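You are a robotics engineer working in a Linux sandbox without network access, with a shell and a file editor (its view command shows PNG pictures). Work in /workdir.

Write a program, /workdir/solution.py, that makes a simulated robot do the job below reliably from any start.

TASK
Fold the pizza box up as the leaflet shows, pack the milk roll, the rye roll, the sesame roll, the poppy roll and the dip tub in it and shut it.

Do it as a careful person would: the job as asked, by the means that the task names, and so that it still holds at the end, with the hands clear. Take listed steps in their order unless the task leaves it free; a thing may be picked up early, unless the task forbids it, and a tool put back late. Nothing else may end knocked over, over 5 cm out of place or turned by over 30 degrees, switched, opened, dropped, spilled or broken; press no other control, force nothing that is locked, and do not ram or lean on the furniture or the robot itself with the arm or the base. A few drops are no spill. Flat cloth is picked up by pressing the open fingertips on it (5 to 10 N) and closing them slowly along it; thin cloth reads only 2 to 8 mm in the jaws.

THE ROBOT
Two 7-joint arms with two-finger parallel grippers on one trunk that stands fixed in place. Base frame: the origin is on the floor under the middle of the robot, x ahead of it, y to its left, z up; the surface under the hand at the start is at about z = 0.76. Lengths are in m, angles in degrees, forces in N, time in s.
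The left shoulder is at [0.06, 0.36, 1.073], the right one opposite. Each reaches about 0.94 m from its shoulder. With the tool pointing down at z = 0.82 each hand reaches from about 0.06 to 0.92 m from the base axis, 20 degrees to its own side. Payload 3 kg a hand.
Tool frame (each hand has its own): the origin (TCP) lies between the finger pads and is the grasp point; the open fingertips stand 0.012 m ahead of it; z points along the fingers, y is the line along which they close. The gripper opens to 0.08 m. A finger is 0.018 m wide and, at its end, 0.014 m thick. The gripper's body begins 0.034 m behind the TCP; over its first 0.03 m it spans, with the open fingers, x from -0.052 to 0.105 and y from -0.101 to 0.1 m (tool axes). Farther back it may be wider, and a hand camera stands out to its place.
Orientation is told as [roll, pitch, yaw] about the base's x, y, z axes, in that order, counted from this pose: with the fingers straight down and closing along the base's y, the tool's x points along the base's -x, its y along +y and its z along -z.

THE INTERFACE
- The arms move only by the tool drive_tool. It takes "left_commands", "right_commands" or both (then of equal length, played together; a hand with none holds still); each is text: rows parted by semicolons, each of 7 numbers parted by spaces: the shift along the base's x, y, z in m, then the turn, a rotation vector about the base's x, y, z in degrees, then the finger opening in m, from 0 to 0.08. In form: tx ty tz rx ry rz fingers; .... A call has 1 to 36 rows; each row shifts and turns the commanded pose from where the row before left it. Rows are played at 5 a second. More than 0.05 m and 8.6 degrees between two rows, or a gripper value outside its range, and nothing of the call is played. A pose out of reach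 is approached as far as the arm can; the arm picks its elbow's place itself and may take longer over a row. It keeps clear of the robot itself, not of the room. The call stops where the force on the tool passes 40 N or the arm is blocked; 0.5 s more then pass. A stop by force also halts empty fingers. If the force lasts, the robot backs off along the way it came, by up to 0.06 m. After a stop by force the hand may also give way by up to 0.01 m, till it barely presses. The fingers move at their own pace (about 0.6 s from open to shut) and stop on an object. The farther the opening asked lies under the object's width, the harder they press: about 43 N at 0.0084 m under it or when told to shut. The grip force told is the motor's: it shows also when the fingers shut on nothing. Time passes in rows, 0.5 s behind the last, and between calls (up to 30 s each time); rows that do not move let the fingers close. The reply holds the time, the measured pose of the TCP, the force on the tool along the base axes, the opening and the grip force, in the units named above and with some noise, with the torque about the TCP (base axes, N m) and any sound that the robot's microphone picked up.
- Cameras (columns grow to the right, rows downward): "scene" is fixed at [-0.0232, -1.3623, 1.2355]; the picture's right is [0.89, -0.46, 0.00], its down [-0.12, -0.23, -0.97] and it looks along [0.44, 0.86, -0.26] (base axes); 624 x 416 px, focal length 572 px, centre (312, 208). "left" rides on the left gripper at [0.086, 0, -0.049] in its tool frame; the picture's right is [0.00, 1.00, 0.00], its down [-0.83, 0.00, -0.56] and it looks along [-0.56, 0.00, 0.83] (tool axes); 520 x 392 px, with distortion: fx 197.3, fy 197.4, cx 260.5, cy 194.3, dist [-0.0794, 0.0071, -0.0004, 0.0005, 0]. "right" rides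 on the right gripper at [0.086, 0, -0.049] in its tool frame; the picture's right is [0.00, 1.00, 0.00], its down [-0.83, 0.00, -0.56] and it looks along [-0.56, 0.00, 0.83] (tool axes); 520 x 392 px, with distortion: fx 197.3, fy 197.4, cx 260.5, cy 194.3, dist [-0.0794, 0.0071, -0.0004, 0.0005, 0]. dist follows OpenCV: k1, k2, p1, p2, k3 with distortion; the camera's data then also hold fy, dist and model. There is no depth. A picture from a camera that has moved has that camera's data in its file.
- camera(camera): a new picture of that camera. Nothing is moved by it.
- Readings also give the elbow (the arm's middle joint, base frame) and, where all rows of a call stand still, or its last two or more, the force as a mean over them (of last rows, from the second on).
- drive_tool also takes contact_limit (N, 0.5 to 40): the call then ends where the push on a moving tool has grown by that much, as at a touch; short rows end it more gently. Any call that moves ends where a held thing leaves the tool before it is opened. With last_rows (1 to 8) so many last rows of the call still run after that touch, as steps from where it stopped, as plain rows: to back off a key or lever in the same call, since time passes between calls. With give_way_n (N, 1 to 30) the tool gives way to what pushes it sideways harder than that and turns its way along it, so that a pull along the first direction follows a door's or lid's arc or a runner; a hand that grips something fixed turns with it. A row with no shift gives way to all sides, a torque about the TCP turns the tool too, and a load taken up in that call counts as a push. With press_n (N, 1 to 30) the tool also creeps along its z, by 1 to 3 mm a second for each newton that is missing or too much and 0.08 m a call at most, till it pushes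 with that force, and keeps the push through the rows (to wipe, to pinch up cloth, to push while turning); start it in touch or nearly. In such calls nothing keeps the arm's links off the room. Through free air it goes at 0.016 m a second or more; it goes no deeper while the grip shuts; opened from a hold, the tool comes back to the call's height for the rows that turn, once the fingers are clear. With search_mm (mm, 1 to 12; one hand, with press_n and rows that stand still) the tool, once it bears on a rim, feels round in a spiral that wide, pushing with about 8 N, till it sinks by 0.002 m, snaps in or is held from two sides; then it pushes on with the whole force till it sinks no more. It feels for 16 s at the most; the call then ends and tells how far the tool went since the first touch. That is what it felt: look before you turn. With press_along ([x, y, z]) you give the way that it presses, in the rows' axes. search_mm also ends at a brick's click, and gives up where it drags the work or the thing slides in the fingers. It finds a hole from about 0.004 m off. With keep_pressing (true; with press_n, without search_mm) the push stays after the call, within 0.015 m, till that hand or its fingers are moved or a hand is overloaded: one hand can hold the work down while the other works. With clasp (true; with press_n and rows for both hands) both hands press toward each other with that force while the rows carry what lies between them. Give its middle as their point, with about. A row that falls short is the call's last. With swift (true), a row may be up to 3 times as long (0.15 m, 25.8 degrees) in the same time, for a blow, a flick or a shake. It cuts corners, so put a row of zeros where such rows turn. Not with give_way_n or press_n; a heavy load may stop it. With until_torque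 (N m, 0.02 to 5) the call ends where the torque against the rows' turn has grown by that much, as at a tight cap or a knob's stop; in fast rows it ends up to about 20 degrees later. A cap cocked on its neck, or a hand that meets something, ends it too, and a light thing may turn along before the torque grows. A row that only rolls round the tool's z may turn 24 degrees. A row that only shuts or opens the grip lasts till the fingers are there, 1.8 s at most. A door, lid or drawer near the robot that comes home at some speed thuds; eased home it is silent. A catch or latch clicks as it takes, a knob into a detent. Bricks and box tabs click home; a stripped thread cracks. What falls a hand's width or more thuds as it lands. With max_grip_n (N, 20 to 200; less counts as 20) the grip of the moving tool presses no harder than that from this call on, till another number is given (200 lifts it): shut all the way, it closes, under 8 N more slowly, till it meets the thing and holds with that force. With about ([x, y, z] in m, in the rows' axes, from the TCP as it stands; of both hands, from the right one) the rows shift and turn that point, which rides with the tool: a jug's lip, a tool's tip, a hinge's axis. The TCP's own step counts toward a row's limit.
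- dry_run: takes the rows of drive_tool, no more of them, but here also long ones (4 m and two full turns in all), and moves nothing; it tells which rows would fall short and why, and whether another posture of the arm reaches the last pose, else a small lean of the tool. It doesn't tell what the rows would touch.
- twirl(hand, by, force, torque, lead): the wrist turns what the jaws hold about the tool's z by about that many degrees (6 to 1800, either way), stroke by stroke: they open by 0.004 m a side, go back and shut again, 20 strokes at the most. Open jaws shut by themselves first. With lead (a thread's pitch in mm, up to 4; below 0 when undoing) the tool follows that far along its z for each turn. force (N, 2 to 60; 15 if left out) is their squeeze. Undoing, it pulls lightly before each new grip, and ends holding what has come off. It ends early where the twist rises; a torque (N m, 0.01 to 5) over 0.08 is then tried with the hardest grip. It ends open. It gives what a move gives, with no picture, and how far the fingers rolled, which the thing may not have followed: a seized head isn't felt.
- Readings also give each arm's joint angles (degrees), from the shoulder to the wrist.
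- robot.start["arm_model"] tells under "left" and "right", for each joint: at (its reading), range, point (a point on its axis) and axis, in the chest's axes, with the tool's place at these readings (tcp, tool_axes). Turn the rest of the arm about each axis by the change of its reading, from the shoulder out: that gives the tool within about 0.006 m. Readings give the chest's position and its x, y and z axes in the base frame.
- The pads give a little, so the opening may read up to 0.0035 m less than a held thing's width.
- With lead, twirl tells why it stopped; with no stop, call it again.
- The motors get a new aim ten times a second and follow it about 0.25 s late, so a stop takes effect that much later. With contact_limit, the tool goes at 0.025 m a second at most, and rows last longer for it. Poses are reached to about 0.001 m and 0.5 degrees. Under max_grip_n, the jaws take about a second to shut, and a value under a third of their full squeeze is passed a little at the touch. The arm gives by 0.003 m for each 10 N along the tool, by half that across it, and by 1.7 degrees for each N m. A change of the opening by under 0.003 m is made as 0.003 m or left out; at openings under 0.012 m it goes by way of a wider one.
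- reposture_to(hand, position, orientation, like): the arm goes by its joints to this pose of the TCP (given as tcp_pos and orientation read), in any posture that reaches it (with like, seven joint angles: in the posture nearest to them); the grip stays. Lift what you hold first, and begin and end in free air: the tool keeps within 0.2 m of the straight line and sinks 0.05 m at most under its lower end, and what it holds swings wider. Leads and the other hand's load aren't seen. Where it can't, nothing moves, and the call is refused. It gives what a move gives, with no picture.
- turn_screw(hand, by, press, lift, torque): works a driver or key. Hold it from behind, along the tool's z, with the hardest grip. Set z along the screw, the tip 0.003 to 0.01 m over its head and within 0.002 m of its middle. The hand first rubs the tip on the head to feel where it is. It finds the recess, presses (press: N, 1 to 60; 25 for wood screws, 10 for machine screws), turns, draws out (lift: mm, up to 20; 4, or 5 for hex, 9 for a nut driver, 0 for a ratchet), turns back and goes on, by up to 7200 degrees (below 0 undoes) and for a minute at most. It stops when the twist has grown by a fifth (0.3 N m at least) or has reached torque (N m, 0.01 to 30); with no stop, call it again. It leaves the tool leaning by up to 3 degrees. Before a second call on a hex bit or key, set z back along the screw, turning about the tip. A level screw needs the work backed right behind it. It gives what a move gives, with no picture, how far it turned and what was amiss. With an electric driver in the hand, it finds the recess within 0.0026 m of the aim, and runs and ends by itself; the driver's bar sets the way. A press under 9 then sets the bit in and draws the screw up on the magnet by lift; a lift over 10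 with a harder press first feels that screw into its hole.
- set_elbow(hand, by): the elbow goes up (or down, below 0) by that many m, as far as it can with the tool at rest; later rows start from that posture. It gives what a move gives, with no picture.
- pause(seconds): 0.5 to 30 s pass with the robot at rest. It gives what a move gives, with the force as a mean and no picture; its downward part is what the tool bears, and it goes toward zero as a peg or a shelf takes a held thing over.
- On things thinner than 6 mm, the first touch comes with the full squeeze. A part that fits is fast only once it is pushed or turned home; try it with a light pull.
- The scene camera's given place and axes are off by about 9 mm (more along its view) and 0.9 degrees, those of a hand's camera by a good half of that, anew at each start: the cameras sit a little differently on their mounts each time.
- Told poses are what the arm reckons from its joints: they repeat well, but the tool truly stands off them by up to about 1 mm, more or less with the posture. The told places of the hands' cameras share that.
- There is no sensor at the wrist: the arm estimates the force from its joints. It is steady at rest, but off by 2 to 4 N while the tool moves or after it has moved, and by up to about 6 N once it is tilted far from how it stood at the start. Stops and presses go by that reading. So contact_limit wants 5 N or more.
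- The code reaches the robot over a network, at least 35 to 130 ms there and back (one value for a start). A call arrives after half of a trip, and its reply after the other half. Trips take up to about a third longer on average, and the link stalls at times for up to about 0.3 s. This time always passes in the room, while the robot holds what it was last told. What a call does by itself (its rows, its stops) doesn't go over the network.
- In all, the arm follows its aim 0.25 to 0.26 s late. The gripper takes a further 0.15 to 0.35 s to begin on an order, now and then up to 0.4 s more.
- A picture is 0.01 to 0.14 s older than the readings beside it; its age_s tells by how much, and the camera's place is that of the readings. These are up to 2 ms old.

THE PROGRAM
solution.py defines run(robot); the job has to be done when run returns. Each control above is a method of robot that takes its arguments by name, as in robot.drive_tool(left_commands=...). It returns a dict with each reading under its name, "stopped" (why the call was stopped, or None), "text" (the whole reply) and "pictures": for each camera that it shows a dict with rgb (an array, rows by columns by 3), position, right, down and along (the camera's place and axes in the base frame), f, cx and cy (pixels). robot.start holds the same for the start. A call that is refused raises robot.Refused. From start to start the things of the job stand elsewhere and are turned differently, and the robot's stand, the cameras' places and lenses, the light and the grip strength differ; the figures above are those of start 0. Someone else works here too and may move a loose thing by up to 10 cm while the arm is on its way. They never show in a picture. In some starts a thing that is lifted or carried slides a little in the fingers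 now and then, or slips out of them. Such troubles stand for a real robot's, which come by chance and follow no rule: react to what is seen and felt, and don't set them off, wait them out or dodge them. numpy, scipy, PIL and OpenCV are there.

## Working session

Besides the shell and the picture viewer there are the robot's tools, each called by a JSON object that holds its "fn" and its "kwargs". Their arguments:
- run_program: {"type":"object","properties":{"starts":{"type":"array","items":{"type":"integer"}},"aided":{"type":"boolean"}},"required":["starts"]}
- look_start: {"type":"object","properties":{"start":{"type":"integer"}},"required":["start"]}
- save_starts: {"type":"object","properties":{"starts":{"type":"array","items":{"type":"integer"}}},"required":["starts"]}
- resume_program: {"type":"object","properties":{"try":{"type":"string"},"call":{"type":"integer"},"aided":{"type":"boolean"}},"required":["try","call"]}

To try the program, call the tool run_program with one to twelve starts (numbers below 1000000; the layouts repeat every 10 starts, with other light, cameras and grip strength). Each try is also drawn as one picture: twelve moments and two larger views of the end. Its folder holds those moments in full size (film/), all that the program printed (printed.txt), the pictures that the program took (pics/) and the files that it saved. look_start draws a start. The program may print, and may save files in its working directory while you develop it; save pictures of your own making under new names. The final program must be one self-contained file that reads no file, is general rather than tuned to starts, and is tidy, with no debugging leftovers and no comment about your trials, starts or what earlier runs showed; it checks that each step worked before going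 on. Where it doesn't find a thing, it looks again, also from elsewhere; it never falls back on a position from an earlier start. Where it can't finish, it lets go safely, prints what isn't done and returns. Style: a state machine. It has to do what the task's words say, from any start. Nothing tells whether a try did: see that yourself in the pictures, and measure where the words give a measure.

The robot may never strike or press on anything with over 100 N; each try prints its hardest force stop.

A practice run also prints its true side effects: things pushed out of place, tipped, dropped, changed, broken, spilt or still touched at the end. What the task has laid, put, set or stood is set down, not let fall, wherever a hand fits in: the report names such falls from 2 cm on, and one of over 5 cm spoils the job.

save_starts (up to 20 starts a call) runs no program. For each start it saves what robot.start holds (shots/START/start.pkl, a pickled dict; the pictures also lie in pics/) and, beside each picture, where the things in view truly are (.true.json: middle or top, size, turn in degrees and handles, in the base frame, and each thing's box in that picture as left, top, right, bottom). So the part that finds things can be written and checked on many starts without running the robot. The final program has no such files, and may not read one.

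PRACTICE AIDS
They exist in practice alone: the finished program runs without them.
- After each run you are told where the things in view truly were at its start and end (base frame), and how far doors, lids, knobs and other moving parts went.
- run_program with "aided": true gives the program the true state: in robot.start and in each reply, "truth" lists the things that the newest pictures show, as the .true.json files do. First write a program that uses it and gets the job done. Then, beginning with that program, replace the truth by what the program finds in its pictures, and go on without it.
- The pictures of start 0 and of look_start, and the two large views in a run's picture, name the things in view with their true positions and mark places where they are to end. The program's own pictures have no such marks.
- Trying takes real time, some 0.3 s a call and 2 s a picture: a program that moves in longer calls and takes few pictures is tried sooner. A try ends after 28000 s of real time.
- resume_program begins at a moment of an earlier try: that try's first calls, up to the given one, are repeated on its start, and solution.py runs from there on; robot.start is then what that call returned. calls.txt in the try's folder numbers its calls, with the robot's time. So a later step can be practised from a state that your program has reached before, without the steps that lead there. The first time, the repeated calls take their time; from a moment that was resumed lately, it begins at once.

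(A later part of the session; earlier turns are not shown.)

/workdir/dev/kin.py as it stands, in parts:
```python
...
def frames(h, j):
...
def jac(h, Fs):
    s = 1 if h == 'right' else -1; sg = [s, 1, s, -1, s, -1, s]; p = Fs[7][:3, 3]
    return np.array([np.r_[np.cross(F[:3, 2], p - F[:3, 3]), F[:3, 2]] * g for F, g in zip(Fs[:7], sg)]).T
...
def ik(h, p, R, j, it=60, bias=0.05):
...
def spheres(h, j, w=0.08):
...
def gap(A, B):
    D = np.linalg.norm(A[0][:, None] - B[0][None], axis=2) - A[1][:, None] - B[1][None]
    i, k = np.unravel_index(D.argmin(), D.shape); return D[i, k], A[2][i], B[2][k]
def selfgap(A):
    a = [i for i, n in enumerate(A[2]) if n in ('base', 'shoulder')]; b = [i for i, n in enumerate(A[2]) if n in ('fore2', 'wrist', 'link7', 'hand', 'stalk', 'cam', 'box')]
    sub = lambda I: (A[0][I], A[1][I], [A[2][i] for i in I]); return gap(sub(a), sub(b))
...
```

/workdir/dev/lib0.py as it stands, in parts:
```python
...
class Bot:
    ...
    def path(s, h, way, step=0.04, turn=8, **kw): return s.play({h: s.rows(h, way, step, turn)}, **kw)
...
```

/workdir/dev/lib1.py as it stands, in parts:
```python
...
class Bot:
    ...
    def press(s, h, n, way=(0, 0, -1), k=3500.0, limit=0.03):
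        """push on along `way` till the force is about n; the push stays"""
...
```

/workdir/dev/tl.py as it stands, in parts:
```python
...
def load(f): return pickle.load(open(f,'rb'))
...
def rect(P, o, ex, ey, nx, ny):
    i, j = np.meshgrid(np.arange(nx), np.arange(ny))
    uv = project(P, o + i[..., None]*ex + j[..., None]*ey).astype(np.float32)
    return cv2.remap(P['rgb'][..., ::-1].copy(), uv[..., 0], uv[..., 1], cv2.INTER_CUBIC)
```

View /workdir/runs/034_start7/film.png

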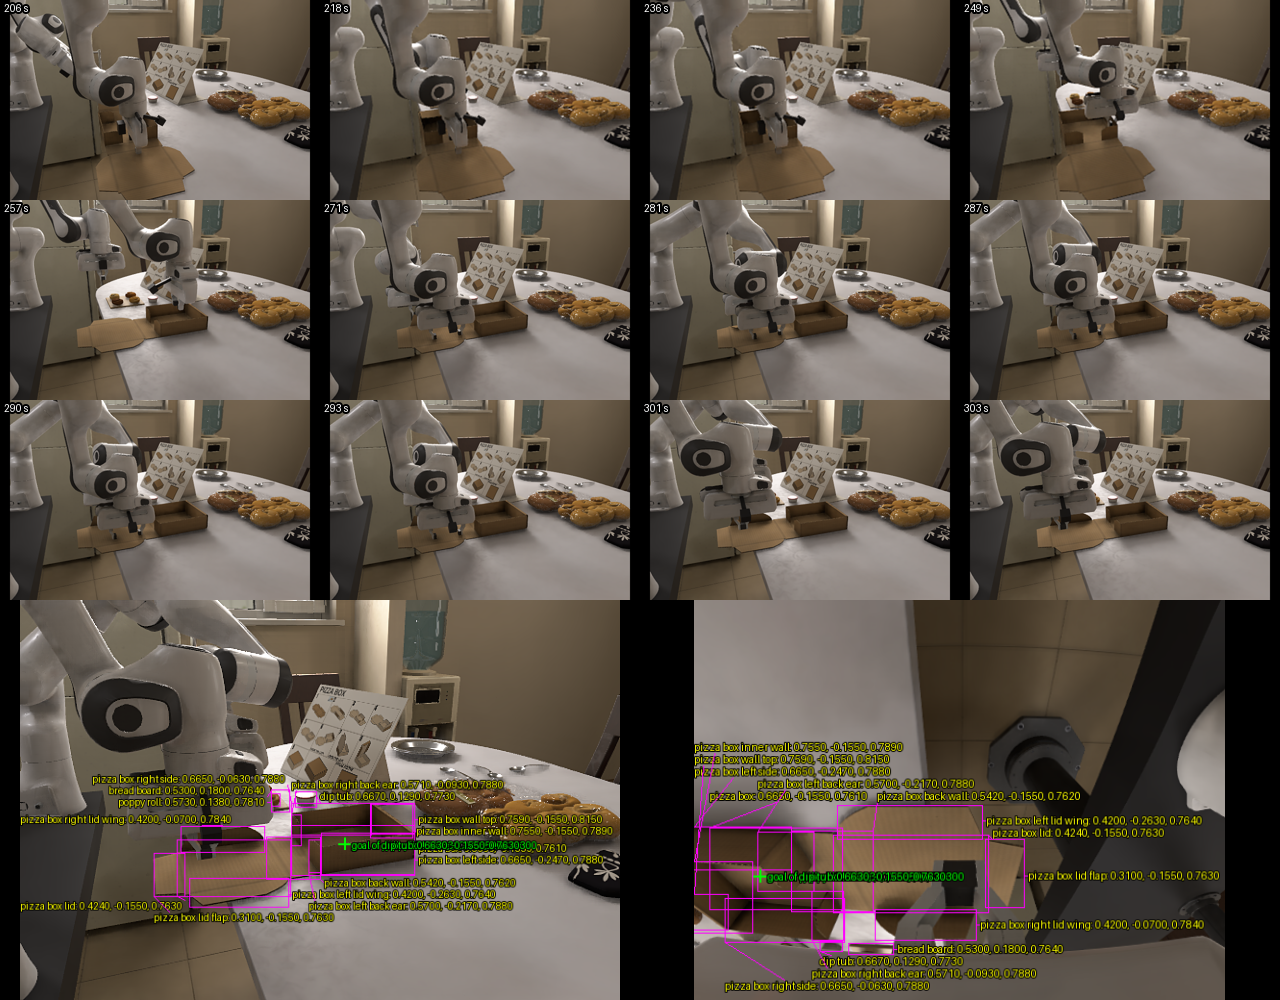

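```bash
cd /workdir; cat dev/tl.py; ls runs/003*; ls runs/003*/pics | head -30; sed -n 165,190p runs/034*/calls.txt
```

```text
import pickle, numpy as np, cv2
def load(f): return pickle.load(open(f,'rb'))
def project(P, X):
    X = np.asarray(X, float); d = X - np.asarray(P['position'])
    z = d @ np.asarray(P['along']); x = d @ np.asarray(P['right']) / z; y = d @ np.asarray(P['down']) / z
    if 'dist' in P and P['dist'] is not None:
        k1, k2, p1, p2, k3 = P['dist']; r2 = x*x + y*y
        g = 1 + r2*(k1 + r2*(k2 + r2*k3))
        x, y = x*g + 2*p1*x*y + p2*(r2 + 2*x*x), y*g + p1*(r2 + 2*y*y) + 2*p2*x*y
    return np.stack([P['f']*x + P['cx'], P.get('fy', P['f'])*y + P['cy']], -1)
def rect(P, o, ex, ey, nx, ny):
    i, j = np.meshgrid(np.arange(nx), np.arange(ny))
    uv = project(P, o + i[..., None]*ex + j[..., None]*ey).astype(np.float32)
    return cv2.remap(P['rgb'][..., ::-1].copy(), uv[..., 0], uv[..., 1], cv2.INTER_CUBIC)
blank0.pkl
blank1.pkl
blank2.pkl
calls.txt
film
film.png
leaf0.pkl
leaf1.pkl
leaf2.pkl
leaf3.pkl
leaf4.pkl
leaf5.pkl
pics
printed.txt
solution.py
000_left.json
000_left.png
000_right.json
000_right.png
000_scene.json
000_scene.png
002_left.json
002_left.png
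004_left.json
004_left.png
006_left.json
006_left.png
009_left.json
009_left.png
011_left.json
011_left.png
013_left.json
013_left.png
017_right.json
017_right.png
019_right.json
019_right.png
022_right.json
022_right.png
023_right.json
023_right.png
024_scene.json
024_scene.png
165 236.7 s drive_tool
166 236.8 s camera
167 237.6 s drive_tool
168 239.0 s drive_tool
169 242.0 s drive_tool
170 243.2 s drive_tool
171 247.5 s drive_tool
172 249.1 s drive_tool
173 254.7 s drive_tool
174 256.7 s drive_tool
175 256.8 s camera
176 256.9 s camera
177 257.0 s camera
178 260.8 s drive_tool
179 262.1 s drive_tool
180 263.1 s drive_tool
181 263.9 s drive_tool
182 266.7 s drive_tool
183 271.4 s drive_tool
184 271.4 s camera
185 271.6 s camera
186 273.9 s drive_tool
187 280.8 s drive_tool
188 280.9 s camera
189 281.0 s camera
190 282.0 s drive_tool
```

```bash
cd /workdir; python - <<'E'
import sys; sys.path.insert(0,'dev')
from tl import *
ims=[]
for i in range(6):
    P=load(f'runs/003_start0/leaf{i}.pkl') if __import__('os').path.exists('runs/003_start0') else None
    ims.append(P['rgb'][...,::-1])
cv2.imwrite('tmp/a.png', np.vstack([np.hstack(ims[:3]),np.hstack(ims[3:])]))
E
```

```text
Traceback (most recent call last):
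  File "<stdin>", line 6, in <module>
TypeError: 'NoneType' object is not subscriptable
```

View /workdir/tmp/a.png

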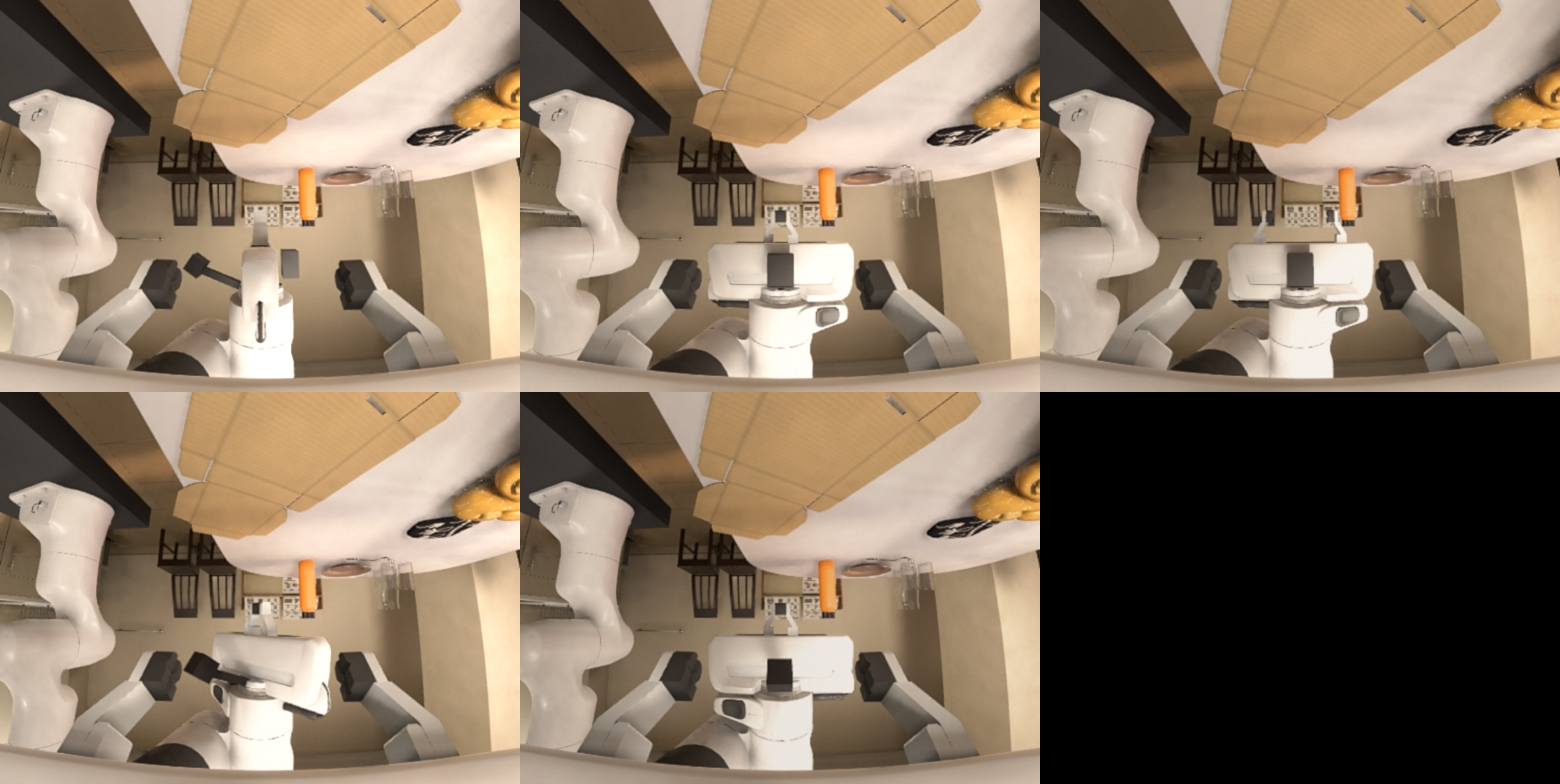

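```bash
cd /workdir; python - <<'E'
import sys,glob; sys.path.insert(0,'dev')
from tl import *
ims=[load(f)['rgb'][...,::-1] for f in sorted(glob.glob('runs/003_*/leaf*.pkl'))]
im=np.vstack([np.hstack(ims[:3]),np.hstack(ims[3:])])
cv2.imwrite('tmp/a.png', im)
E
```

```text
Traceback (most recent call last):
  File "<stdin>", line 3, in <module>
TypeError: tuple indices must be integers or slices, not str
```

View /workdir/tmp/a.png

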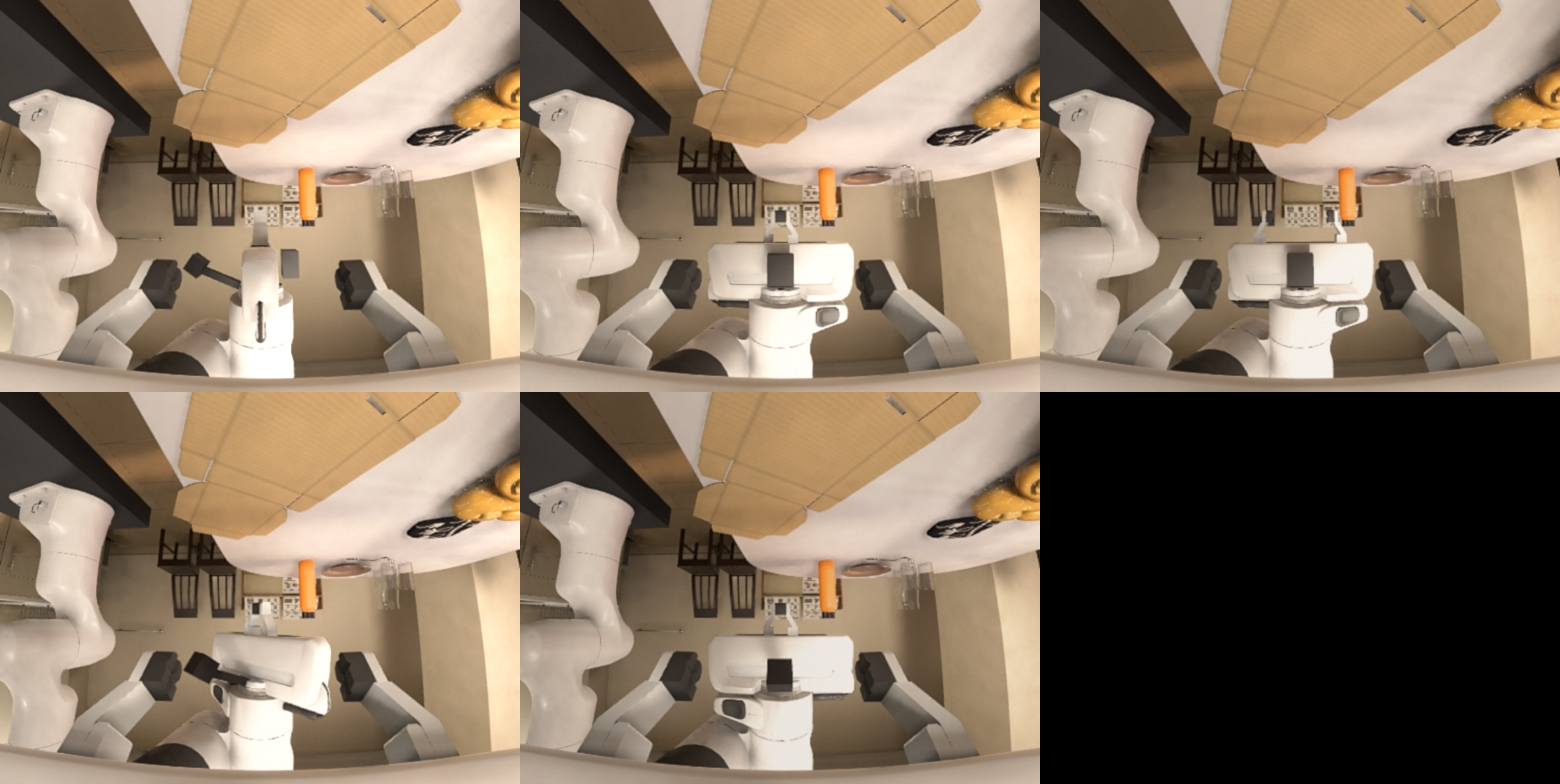

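```bash
cd /workdir; python - <<'E'
import sys,glob; sys.path.insert(0,'dev')
from tl import *
ims=[]
for f in sorted(glob.glob('runs/003_*/leaf*.pkl')):
    t=load(f); P=[x for x in t if isinstance(x,dict) and 'rgb' in x][0]; ims.append(P['rgb'][...,::-1])
im=np.vstack([np.hstack(ims[:3]),np.hstack(ims[3:])])
print(cv2.imwrite('tmp/leaf.png', im), im.shape)
E
```

```text
True (784, 1560, 3)
```

View /workdir/tmp/leaf.png

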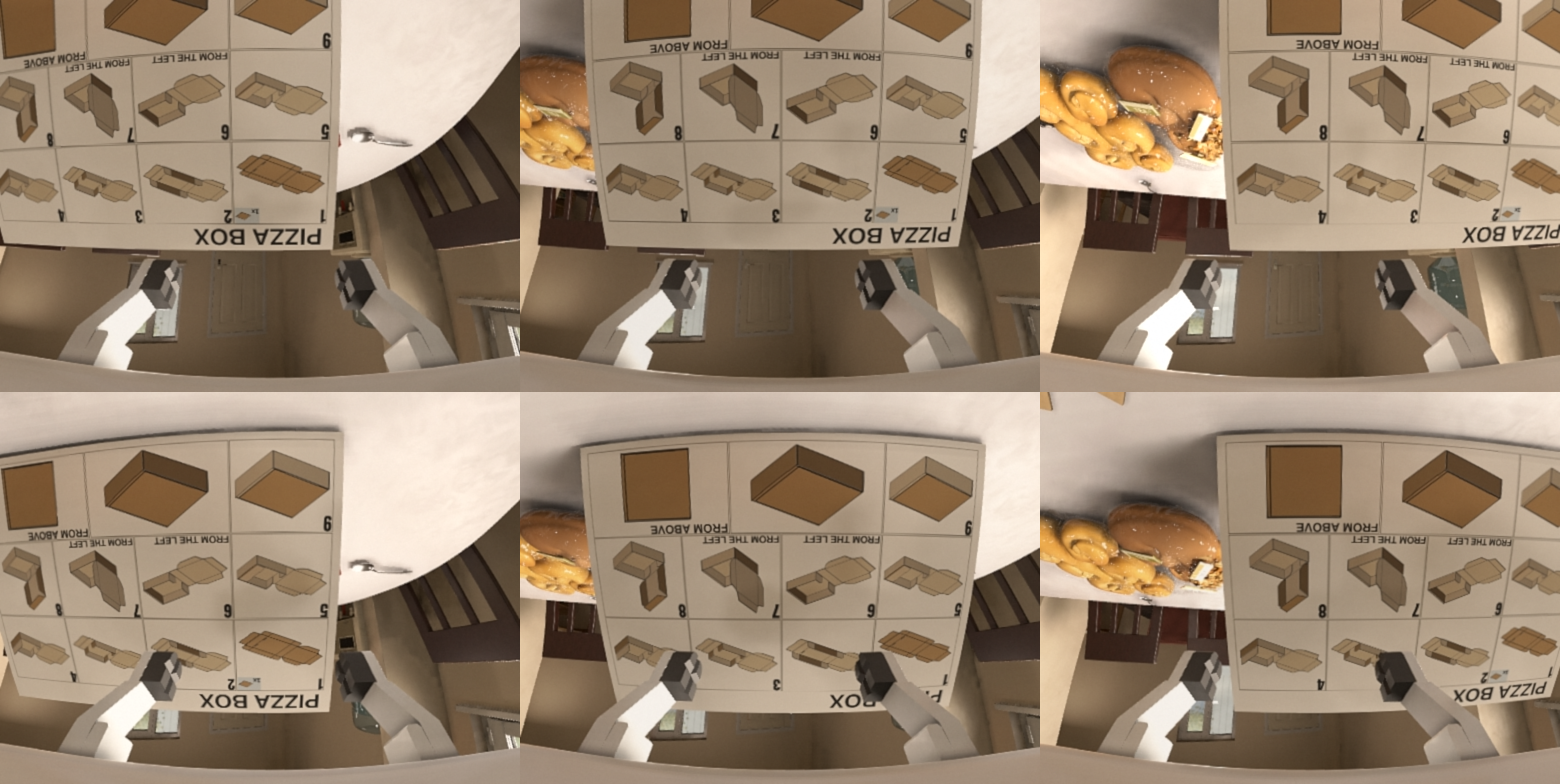

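```bash
cd /workdir
cat dev/kin.py; cat runs/037*/printed.txt | cut -c1-150; python - <<'E'
import pickle
s=pickle.load(open('shots/7/start.pkl','rb')); print(s.keys()); 
for j in s['arm_model']['left']['joints'] if 'joints' in s['arm_model']['left'] else []: print(j)
print({k:v for k,v in s['arm_model']['left'].items() if k!='joints'})
E
```

```text
"""Offline arm model: forward/inverse kinematics and a rough clearance measure."""
import numpy as np
from scipy.spatial.transform import Rotation as Rot
DH = [(0, .333, 0), (0, 0, -90), (0, .316, 90), (.0825, 0, 90), (-.0825, .384, -90), (0, 0, 90), (.088, 0, 90)]
LO = np.array([-164, -99, -164, 6, -164, -33, -209.]); HI = np.array([164, 99, 164, 174, 164, 179, 119.])
def frames(h, j):
    s = 1 if h == 'right' else -1
    q = np.radians([s * j[0], j[1], s * j[2], -j[3], s * j[4], 180 - j[5], s * j[6] + 45])
    T = np.eye(4); T[:3, 3] = (0.06, -0.36 * s, 0.74); out = []
    for (a, d, al), t in zip(DH, q):
        ca, sa = np.cos(np.radians(al)), np.sin(np.radians(al)); c, n = np.cos(t), np.sin(t)
        T = T @ np.array([[c, -n, 0, a], [n * ca, c * ca, -sa, -d * sa], [n * sa, c * sa, ca, d * ca], [0, 0, 0, 1]]); out.append(T)
    E = np.eye(4); E[:3, :3] = Rot.from_euler('z', 135, degrees=True).as_matrix(); E[2, 3] = 0.207
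    out.append(T @ E); return out
def jac(h, Fs):
    s = 1 if h == 'right' else -1; sg = [s, 1, s, -1, s, -1, s]; p = Fs[7][:3, 3]
    return np.array([np.r_[np.cross(F[:3, 2], p - F[:3, 3]), F[:3, 2]] * g for F, g in zip(Fs[:7], sg)]).T
HOME = np.array([10, -10, 5, 125, 2, 65, 15.])
def ik(h, p, R, j, it=60, bias=0.05):
    j = np.array(j, float)
    for k in range(it):
        Fs = frames(h, j); T = Fs[7]
        e = np.r_[p - T[:3, 3], Rot.from_matrix(R @ T[:3, :3].T).as_rotvec()]
        if np.linalg.norm(e) < 1e-4 and k > 5: break
        J = jac(h, Fs); Ji = J.T @ np.linalg.inv(J @ J.T + 1e-4 * np.eye(6))
        d = Ji @ e + (np.eye(7) - Ji @ J) @ (np.radians(HOME - j) * [1, 1, 1, 1, 1, 1, 0]) * bias * (k < 5)
        d *= min(1, 0.2 / max(1e-9, np.abs(d).max())); j = np.clip(j + np.degrees(d), LO, HI)
    return j, np.linalg.norm(e[:3]), np.degrees(np.linalg.norm(e[3:]))
def track(h, p, R, j):
    T = frames(h, j)[7]; p0, R0 = T[:3, 3], T[:3, :3]; rv = Rot.from_matrix(R @ R0.T).as_rotvec()
    n = int(max(np.linalg.norm(p - p0) / 0.03, np.linalg.norm(rv) / 0.12)) + 1
    for i in range(1, n + 1): j, a, b = ik(h, p0 + (p - p0) * i / n, Rot.from_rotvec(rv * i / n).as_matrix() @ R0, j, it=8 if i < n else 40)
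    return j, a, b
def spheres(h, j, w=0.08):
    Fs = frames(h, j); P = [F[:3, 3] for F in Fs]; out = []
    def seg(a, b, r, n, nm):
        for t in np.linspace(0, 1, n): out.append((a + (b - a) * t, r, nm))
    s = 1 if h == 'right' else -1
    seg(np.array([0.06, -0.36 * s, 0.78]), P[0], 0.075, 7, 'base'); seg(P[1] - Fs[1][:3, 2] * .06, P[1] + Fs[1][:3, 2] * .06, .06, 3, 'shoulder')
    seg(P[1], P[2], .06, 7, 'upper'); seg(P[3] - Fs[3][:3, 2] * .06, P[3] + Fs[3][:3, 2] * .06, .06, 3, 'elbow')
    a = P[4] - Fs[4][:3, 2] * .384
    seg(a, P[4] - Fs[4][:3, 2] * .22, .06, 4, 'fore'); seg(P[4] - Fs[4][:3, 2] * .2 + Fs[4][:3, 1] * .07, P[4] + Fs[4][:3, 1] * .08, .04, 5, 'fore2')
    seg(P[4] - Fs[4][:3, 1] * .01, P[4] + Fs[4][:3, 1] * .07, .058, 3, 'wrist'); seg(P[6] - Fs[6][:3, 2] * .05, P[6] + Fs[6][:3, 2] * .08, .047, 5, 'link7')
    T = Fs[7]; t = lambda *v: T[:3, 3] + T[:3, :3] @ np.array(v)
    for z in (-.058, -.08): seg(t(0, -.078, z), t(0, .078, z), .026, 7, 'hand')
    seg(t(.03, 0, -.1), t(.09, 0, -.062), .014, 4, 'stalk'); seg(t(.09, -.01, -.065), t(.09, .01, -.065), .022, 2, 'cam'); out.append((t(-.038, 0, -.08), .02, 'box'))
    for g in (-1, 1): seg(t(0, g * (w / 2 + .007), .003), t(0, g * (w / 2 + .012), -.03), .011, 3, 'finger')
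    return np.array([o[0] for o in out]), np.array([o[1] for o in out]), [o[2] for o in out]
def gap(A, B):
    D = np.linalg.norm(A[0][:, None] - B[0][None], axis=2) - A[1][:, None] - B[1][None]
    i, k = np.unravel_index(D.argmin(), D.shape); return D[i, k], A[2][i], B[2][k]
def selfgap(A):
    a = [i for i, n in enumerate(A[2]) if n in ('base', 'shoulder')]; b = [i for i, n in enumerate(A[2]) if n in ('fore2', 'wrist', 'link7', 'hand', 'stalk', 'cam', 'box')]
    sub = lambda I: (A[0][I], A[1][I], [A[2][i] for i in I]); return gap(sub(a), sub(b))
def check(tag, poses, J=None):
    """poses: {hand: [(p, R, w), ...]} tracked in turn from HOME"""
    S = {}; txt = tag; J = dict(J or {})
    for h, ps in poses.items():
        j = J.get(h, HOME)
        for p, R, w in ps: j, a, b = track(h, np.array(p), R, j)
        J[h] = j; S[h] = spheres(h, j, w)
        txt += ' | %s %s' % (h[0], np.round(j).astype(int).tolist()) + (' MISS %.0fmm %.0fdeg' % (a * 1000, b) if a > .001 or b > .5 else '')
        g = selfgap(S[h])
        if g[0] < .05: txt += ' SELF %.0f %s %s' % (g[0] * 1000, g[1], g[2])
    if len(S) == 2: g = gap(S['left'], S['right']); txt += ' | gap %.0f %s %s' % (g[0] * 1000, g[1], g[2])
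    print(txt); return J
def best(h, p, R, w=0.0, other=None, n=40, seed=0, top=2):
    rng = np.random.default_rng(seed); res = []
    for k in range(n):
        j0 = HOME + rng.normal(size=7) * [50, 40, 60, 30, 70, 40, 70]
        j, a, b = ik(h, np.array(p), R, np.clip(j0, LO, HI), it=80, bias=0)
        if a > .0005 or b > .3: continue
        S = spheres(h, j, w); m = np.min(np.minimum(j - LO, HI - j)); g = selfgap(S)[0]
        if other is not None: g = min(g, gap(S, other)[0])
        arm = [i for i, nm in enumerate(S[2]) if nm in ('elbow', 'fore', 'fore2', 'wrist')]
        low = np.min(S[0][arm, 2] - S[1][arm]) - 0.76
        res.append((min(m, 25) + min(g, .06) * 500 + min(low, .08) * 300 - 0.03 * np.abs(j - HOME)[:6].sum(), np.round(j).astype(int).tolist(), int(m), int(g * 1000), int(low * 1000)))
    return sorted(res, reverse=True)[:top]
a [31.1, -2.4, 20.2, 137.3, 1.3, 45.0, -39.7] [0.1  0.3  1.39]
b [31.3, 10.5, 19.2, 139.9, -6.6, 30.4, -34.2] [0.16 0.27 1.37]
still [31.3, 10.4, 19.2, 140.0, -6.6, 30.3, -34.2] [0.16 0.27 1.37]
wiggle [31.0, 10.7, 19.1, 139.6, -6.8, 30.4, -34.3] [0.16 0.27 1.37]
wiggle [30.9, 10.7, 19.3, 139.7, -6.8, 30.4, -34.3] [0.16 0.27 1.37]
rep [10, 40, 45, 120, -40, 30, -10] [-9.7, 20.0, 58.2, 138.5, -31.0, 34.7, -16.6] [0.22 0.32 1.36]
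wiggle [-9.6, 20.1, 57.8, 138.4, -30.7, 34.4, -17.6] [0.22 0.32 1.36]
rep [10, 50, 50, 110, -60, 30, 0] [-29.6, 34.0, 62.7, 146.9, -61.2, 5.7, -4.3] [0.28 0.4  1.31]
wiggle [-30.6, 35.4, 63.2, 146.6, -60.6, 6.3, -6.2] [0.28 0.4  1.31]
moved [-15.5, 43.8, 60.2, 127.2, -53.1, 22.8, -9.2] [0.32 0.36 1.27]
wiggle [-15.2, 43.6, 59.8, 126.9, -52.8, 22.6, -9.6] [0.32 0.36 1.27]
upright [-4.2, 41.5, 58.8, 116.3, -46.8, 49.8, -8.8] [0.31 0.31 1.28]
wiggle [-3.9, 41.3, 58.3, 116.1, -46.5, 49.5, -9.2] [0.31 0.31 1.28]
back [-20.4, 29.5, 68.5, 137.3, -44.9, 40.0, -7.6] [0.26 0.35 1.33]
elbow -0.05 [-28.0, 46.4, 77.4, 135.0, -61.8, 53.1, 2.3] [0.31 0.4  1.28]
wiggle [-27.8, 46.2, 77.0, 134.7, -61.4, 52.8, 1.7] [0.31 0.4  1.28]
elbow -0.05 [-30.6, 59.6, 81.9, 133.5, -71.4, 63.9, 6.3] [0.34 0.43 1.22]
wiggle [-30.6, 59.2, 81.8, 133.5, -71.1, 63.6, 6.1] [0.34 0.43 1.23]
elbow 0.1 [-22.4, 32.9, 70.4, 136.3, -48.4, 42.7, -5.9] [0.27 0.36 1.32]
wiggle [-22.0, 32.8, 70.1, 136.2, -48.2, 42.7, -5.9] [0.27 0.36 1.32]
dict_keys(['stopped', 'text', 'time_s', 'left_tcp_pos', 'left_orientation', 'left_contact_force', 'left_ft_torque', 'left_gripper_width', 'left_finger_force', 'left_joint angles', 'left_elbow', 'right_tcp_pos', 'right_orientation', 'right_contact_force', 'right_ft_torque', 'right_gripper_width', 'right_finger_force', 'right_joint angles', 'right_elbow', 'chest position', 'chest axes', 'pictures', 'arm_model'])
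{'at': [9.63, -17.85, 8.94, 125.22, 2.88, 72.43, 17.25], 'range': [[-164.0, 164.0], [-99.0, 99.0], [-164.0, 164.0], [6.0, 174.0], [-164.0, 164.0], [-33.0, 179.0], [-209.0, 119.0]], 'point': [[0.06, 0.36, 0.0], [0.06, 0.36, 0.0], [-0.0355, 0.3762, 0.3008], [0.0388, 0.3506, 0.3258], [0.4109, 0.2305, 0.2885], [0.4109, 0.2305, 0.2885], [0.495, 0.2044, 0.1816]], 'axis': [[0.0, 0.0, -1.0], [0.1672, 0.9859, 0.0], [0.3022, -0.0513, -0.9519], [0.311, 0.9492, 0.0476], [-0.9104, 0.2832, 0.3015], [0.2969, 0.9549, -0.0004], [-0.0003, 0.0005, 1.0]], 'slides': [False, False, False, False, False, False, False], 'tcp': [0.495, 0.2043, 0.0816], 'tool_axes': [[-1.0, 0.0003, -0.0003], [0.0003, 1.0, -0.0005], [0.0003, -0.0005, -1.0]]}
```

```bash
cd /workdir; python - <<'E'
import pickle,sys,numpy as np,cv2
sys.path.insert(0,'dev')
from tl import *
ims=[]
for k in (2,7):
    s=pickle.load(open(f'shots/{k}/start.pkl','rb'))
    for c in ('left','right'):
        im=rect(s['pictures'][c], np.array([0.6,0.6,0.74]), np.array([0,-0.004,0]), np.array([-0.004,0,0]), 300,200)
        for x in (0.1,0.2,0.3): cv2.line(im,(0,int((0.6-x)/.004)),(12,int((0.6-x)/.004)),(0,0,255),1); cv2.putText(im,str(x),(14,int((0.6-x)/.004)+4),0,0.35,(0,0,255))
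        ims.append(im)
cv2.imwrite('tmp/ped.png', np.vstack([np.hstack(ims[:2]),np.hstack(ims[2:])]))
P=s['pictures']['scene']; cv2.imwrite('tmp/ped2.png',P['rgb'][...,::-1])
E
```

```text
(no output)
```

View /workdir/tmp/ped.png

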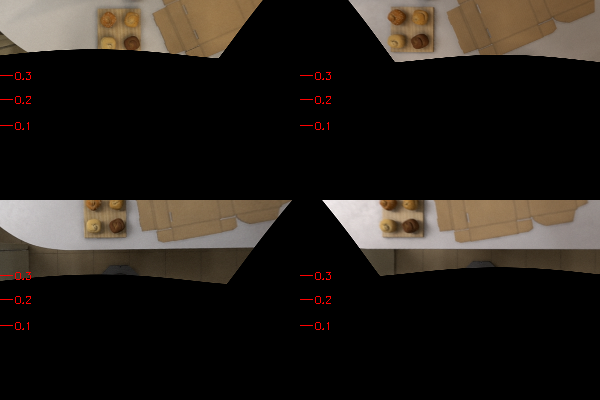

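```bash
cd /workdir; python - <<'E'
import pickle,sys,numpy as np,cv2
sys.path.insert(0,'dev')
from tl import *
ims=[]
for k in (0,2,7):
    s=pickle.load(open(f'shots/{k}/start.pkl','rb'))
    im=rect(s['pictures']['scene'], np.array([0.5,0.5,0.74]), np.array([0,-0.003,0]), np.array([-0.003,0,0]), 380,200)
    im=np.clip(im*1.8,0,255).astype(np.uint8)
    for x in (0.1,0.2,0.3,0.4): cv2.line(im,(0,int((0.5-x)/.003)),(380,int((0.5-x)/.003)),(0,0,255),1); cv2.putText(im,str(x),(14,int((0.5-x)/.003)-2),0,0.35,(0,0,255))
    ims.append(im)
cv2.imwrite('tmp/ped.png', np.hstack(ims))
E
```

```text
(no output)
```

View /workdir/tmp/ped.png

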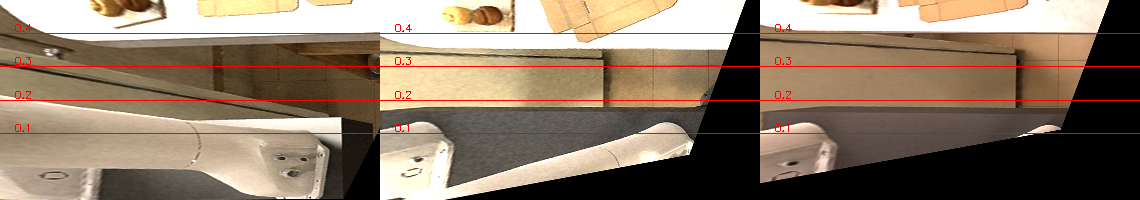

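```bash
cd /workdir; cat > dev/fake.py <<'E'
"""Kinematic stand-in for the robot: min-norm IK, reports joint margins and clearances."""
import numpy as np, pickle
from scipy.spatial.transform import Rotation as Rot
import kin
R0 = np.diag([-1.0, 1.0, -1.0])
class Fake:
    class Refused(Exception): pass
    def __init__(s, edge, j=None, bias=0.0):
        s.edge = edge; s.j = j or {'left': np.array([9.6, -17.9, 8.9, 125.2, 2.9, 72.4, 17.3]), 'right': np.array([2.0, -7.1, 3.3, 129.8, 0.5, 57.3, 4.9])}
        s.j = {h: np.array(v, float) for h, v in s.j.items()}
        s.w = {'left': 0.08, 'right': 0.08}; s.t = 0; s.bias = bias; s.cmd = {h: kin.frames(h, s.j[h])[7].copy() for h in s.j}; s.reset(); s.start = s.reply()
    def reset(s): s.worst = {}
    def note(s, k, v, what=''):
        if k not in s.worst or v < s.worst[k][0]: s.worst[k] = (v, what)
    def report(s, tag):
        print('%-12s' % tag, 'L', np.round(s.j['left']).astype(int).tolist(), 'R', np.round(s.j['right']).astype(int).tolist(), '|', ' '.join('%s=%.0f(%s)' % (k, *v) for k, v in s.worst.items() if v[0] < {'m': 15, 'g': 40, 'e': -1.5, 't': 25}[k[0]])); s.reset()
    def reply(s, text=''):
        r = {'stopped': None, 'text': text, 'time_s': s.t}
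        for h in s.j:
            Fs = kin.frames(h, s.j[h]); T = Fs[7]
            r.update({h + '_tcp_pos': T[:3, 3].copy(), h + '_orientation': Rot.from_matrix(T[:3, :3] @ R0).as_euler('xyz', degrees=True), h + '_contact_force': [0, 0, 0], h + '_ft_torque': [0, 0, 0], h + '_gripper_width': max(s.w[h], 0.0027), h + '_finger_force': 0, h + '_joint angles': np.round(s.j[h], 1).tolist(), h + '_elbow': Fs[3][:3, 3]})
        return r
    def survey(s, hands):
        S = {h: kin.spheres(h, s.j[h], s.w[h]) for h in s.j}
        g = kin.gap(S['left'], S['right']); s.note('gap', g[0] * 1000, g[1] + '/' + g[2])
        for h in hands:
            m = np.minimum(s.j[h] - kin.LO, kin.HI - s.j[h]); m[3] = min(kin.HI[3] - s.j[h][3], s.j[h][3] - 27 + 10); s.note('m' + h[0], m.min(), 'j%d' % (m.argmin() + 1))
            g = kin.selfgap(S[h]); s.note('gself' + h[0], g[0] * 1000, g[2])
            C, r, n = S[h]; keep = np.array([k not in ('base', 'shoulder', 'finger') for k in n]); arm = np.array([k not in ('base', 'shoulder', 'finger', 'hand', 'cam', 'box', 'stalk') for k in n])
            d = np.hypot((s.edge - C[:, 0]).clip(0), (C[:, 2] - 0.76).clip(0)) - r + 0.022 * ~arm; d[~keep] = 9; s.note('table' + h[0], d.min() * 1000, n[d.argmin()])
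            d = np.hypot((C[:, 0] - 0.18).clip(0), (C[:, 2] - 0.74).clip(0)) - r; d[~keep] = 9; s.note('tplate' + h[0], d.min() * 1000, n[d.argmin()])
    def drive_tool(s, left_commands=None, right_commands=None, **kw):
        rows = {h: np.array([[float(x) for x in r.split()] for r in c.split(';')]) for h, c in (('left', left_commands), ('right', right_commands)) if c}
        for i in range(len(next(iter(rows.values())))):
            for h, R in rows.items():
                r = R[i]; assert np.linalg.norm(r[:3]) <= 0.05 and np.linalg.norm(r[3:6]) <= 8.6 and 0 <= r[6] <= 0.08, r
                T = s.cmd[h]; T[:3, 3] += r[:3]; T[:3, :3] = Rot.from_rotvec(r[3:6], degrees=True).as_matrix() @ T[:3, :3]; s.w[h] = r[6]
                s.j[h], a, b = kin.ik(h, T[:3, 3], T[:3, :3], s.j[h], it=25, bias=s.bias); s.note('err' + h[0], -max(a * 1000, b))
            s.t += 0.2; s.survey(rows)
        s.t += 0.6; return s.reply()
    def pause(s, seconds): s.t += seconds; return s.reply()
    def reposture_to(s, hand, position, orientation, like=None):
        R = Rot.from_euler('xyz', orientation, degrees=True).as_matrix() @ R0
        s.j[hand], a, b = kin.ik(hand, np.array(position), R, np.clip(like, kin.LO, kin.HI), it=100, bias=0); s.note('err' + hand[0], -max(a * 1000, b))
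        s.cmd[hand] = kin.frames(hand, s.j[hand])[7].copy(); s.t += 3; return s.reply()
    def set_elbow(s, hand, by):
        T = s.cmd[hand]; z = lambda j: kin.frames(hand, j)[3][2, 3]; goal = z(s.j[hand]) + by
        for _ in range(200):
            j = s.j[hand]; n = np.linalg.svd(kin.jac(hand, kin.frames(hand, j)))[2][-1]
            c = min((kin.ik(hand, T[:3, 3], T[:3, :3], j + g * n, it=8, bias=0)[0] for g in (-1, 1)), key=lambda q: abs(z(q) - goal))
            if abs(z(c) - goal) >= abs(z(j) - goal): break
            s.j[hand] = c
        s.t += 2; return s.reply()
E
cat > tmp/t1.py <<'E'
import sys; sys.path.insert(0,'dev')
import fake, numpy as np
src=open('runs/037_start7/solution.py').read()
for bias in (0,):
    ns={}; exec(src,ns); ns['run'](fake.Fake(0.4,bias=bias))
E
python tmp/t1.py | cut -c1-130
```

```text
a [31.3, -2.5, 20.0, 137.4, 1.2, 45.0, -39.6] [0.1  0.3  1.39]
b [31.5, 10.5, 19.0, 140.0, -6.8, 30.3, -33.9] [0.16 0.27 1.37]
still [31.5, 10.5, 19.0, 140.0, -6.8, 30.3, -33.9] [0.16 0.27 1.37]
wiggle [31.4, 10.7, 18.9, 139.6, -6.8, 30.4, -34.1] [0.16 0.27 1.37]
wiggle [31.4, 10.7, 18.9, 139.6, -6.8, 30.4, -34.1] [0.16 0.27 1.37]
rep [10, 40, 45, 120, -40, 30, -10] [-9.0, 19.6, 57.6, 138.6, -30.1, 34.3, -17.4] [0.22 0.31 1.36]
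wiggle [-9.0, 19.9, 57.3, 138.3, -30.3, 34.5, -17.6] [0.22 0.31 1.36]
rep [10, 50, 50, 110, -60, 30, 0] [-30.1, 34.7, 63.0, 146.9, -61.4, 6.0, -4.7] [0.28 0.4  1.31]
wiggle [-30.4, 35.2, 63.2, 146.5, -61.3, 6.4, -5.2] [0.28 0.4  1.31]
moved [-15.7, 44.1, 60.5, 127.2, -54.7, 23.1, -8.0] [0.32 0.36 1.27]
wiggle [-15.7, 44.4, 60.5, 126.8, -54.5, 23.4, -8.4] [0.32 0.36 1.27]
upright [-4.1, 41.7, 59.0, 116.2, -47.7, 50.4, -8.0] [0.31 0.31 1.28]
wiggle [-4.1, 41.9, 58.8, 115.8, -47.7, 50.6, -8.3] [0.31 0.31 1.28]
back [-20.7, 30.2, 68.9, 137.0, -45.7, 41.0, -7.0] [0.26 0.35 1.33]
elbow -0.05 [-27.7, 45.8, 77.2, 135.0, -61.5, 52.7, 2.3] [0.31 0.4  1.28]
wiggle [-27.6, 45.9, 77.0, 134.7, -61.4, 52.8, 2.0] [0.31 0.4  1.28]
elbow -0.05 [-30.3, 58.4, 81.6, 133.6, -70.8, 63.2, 6.3] [0.34 0.43 1.23]
wiggle [-30.3, 58.4, 81.6, 133.6, -70.8, 63.2, 6.3] [0.34 0.43 1.23]
elbow 0.1 [-21.2, 31.3, 69.3, 136.5, -46.9, 41.8, -6.5] [0.26 0.36 1.33]
wiggle [-21.2, 31.3, 69.3, 136.5, -46.9, 41.8, -6.6] [0.26 0.36 1.33]
```

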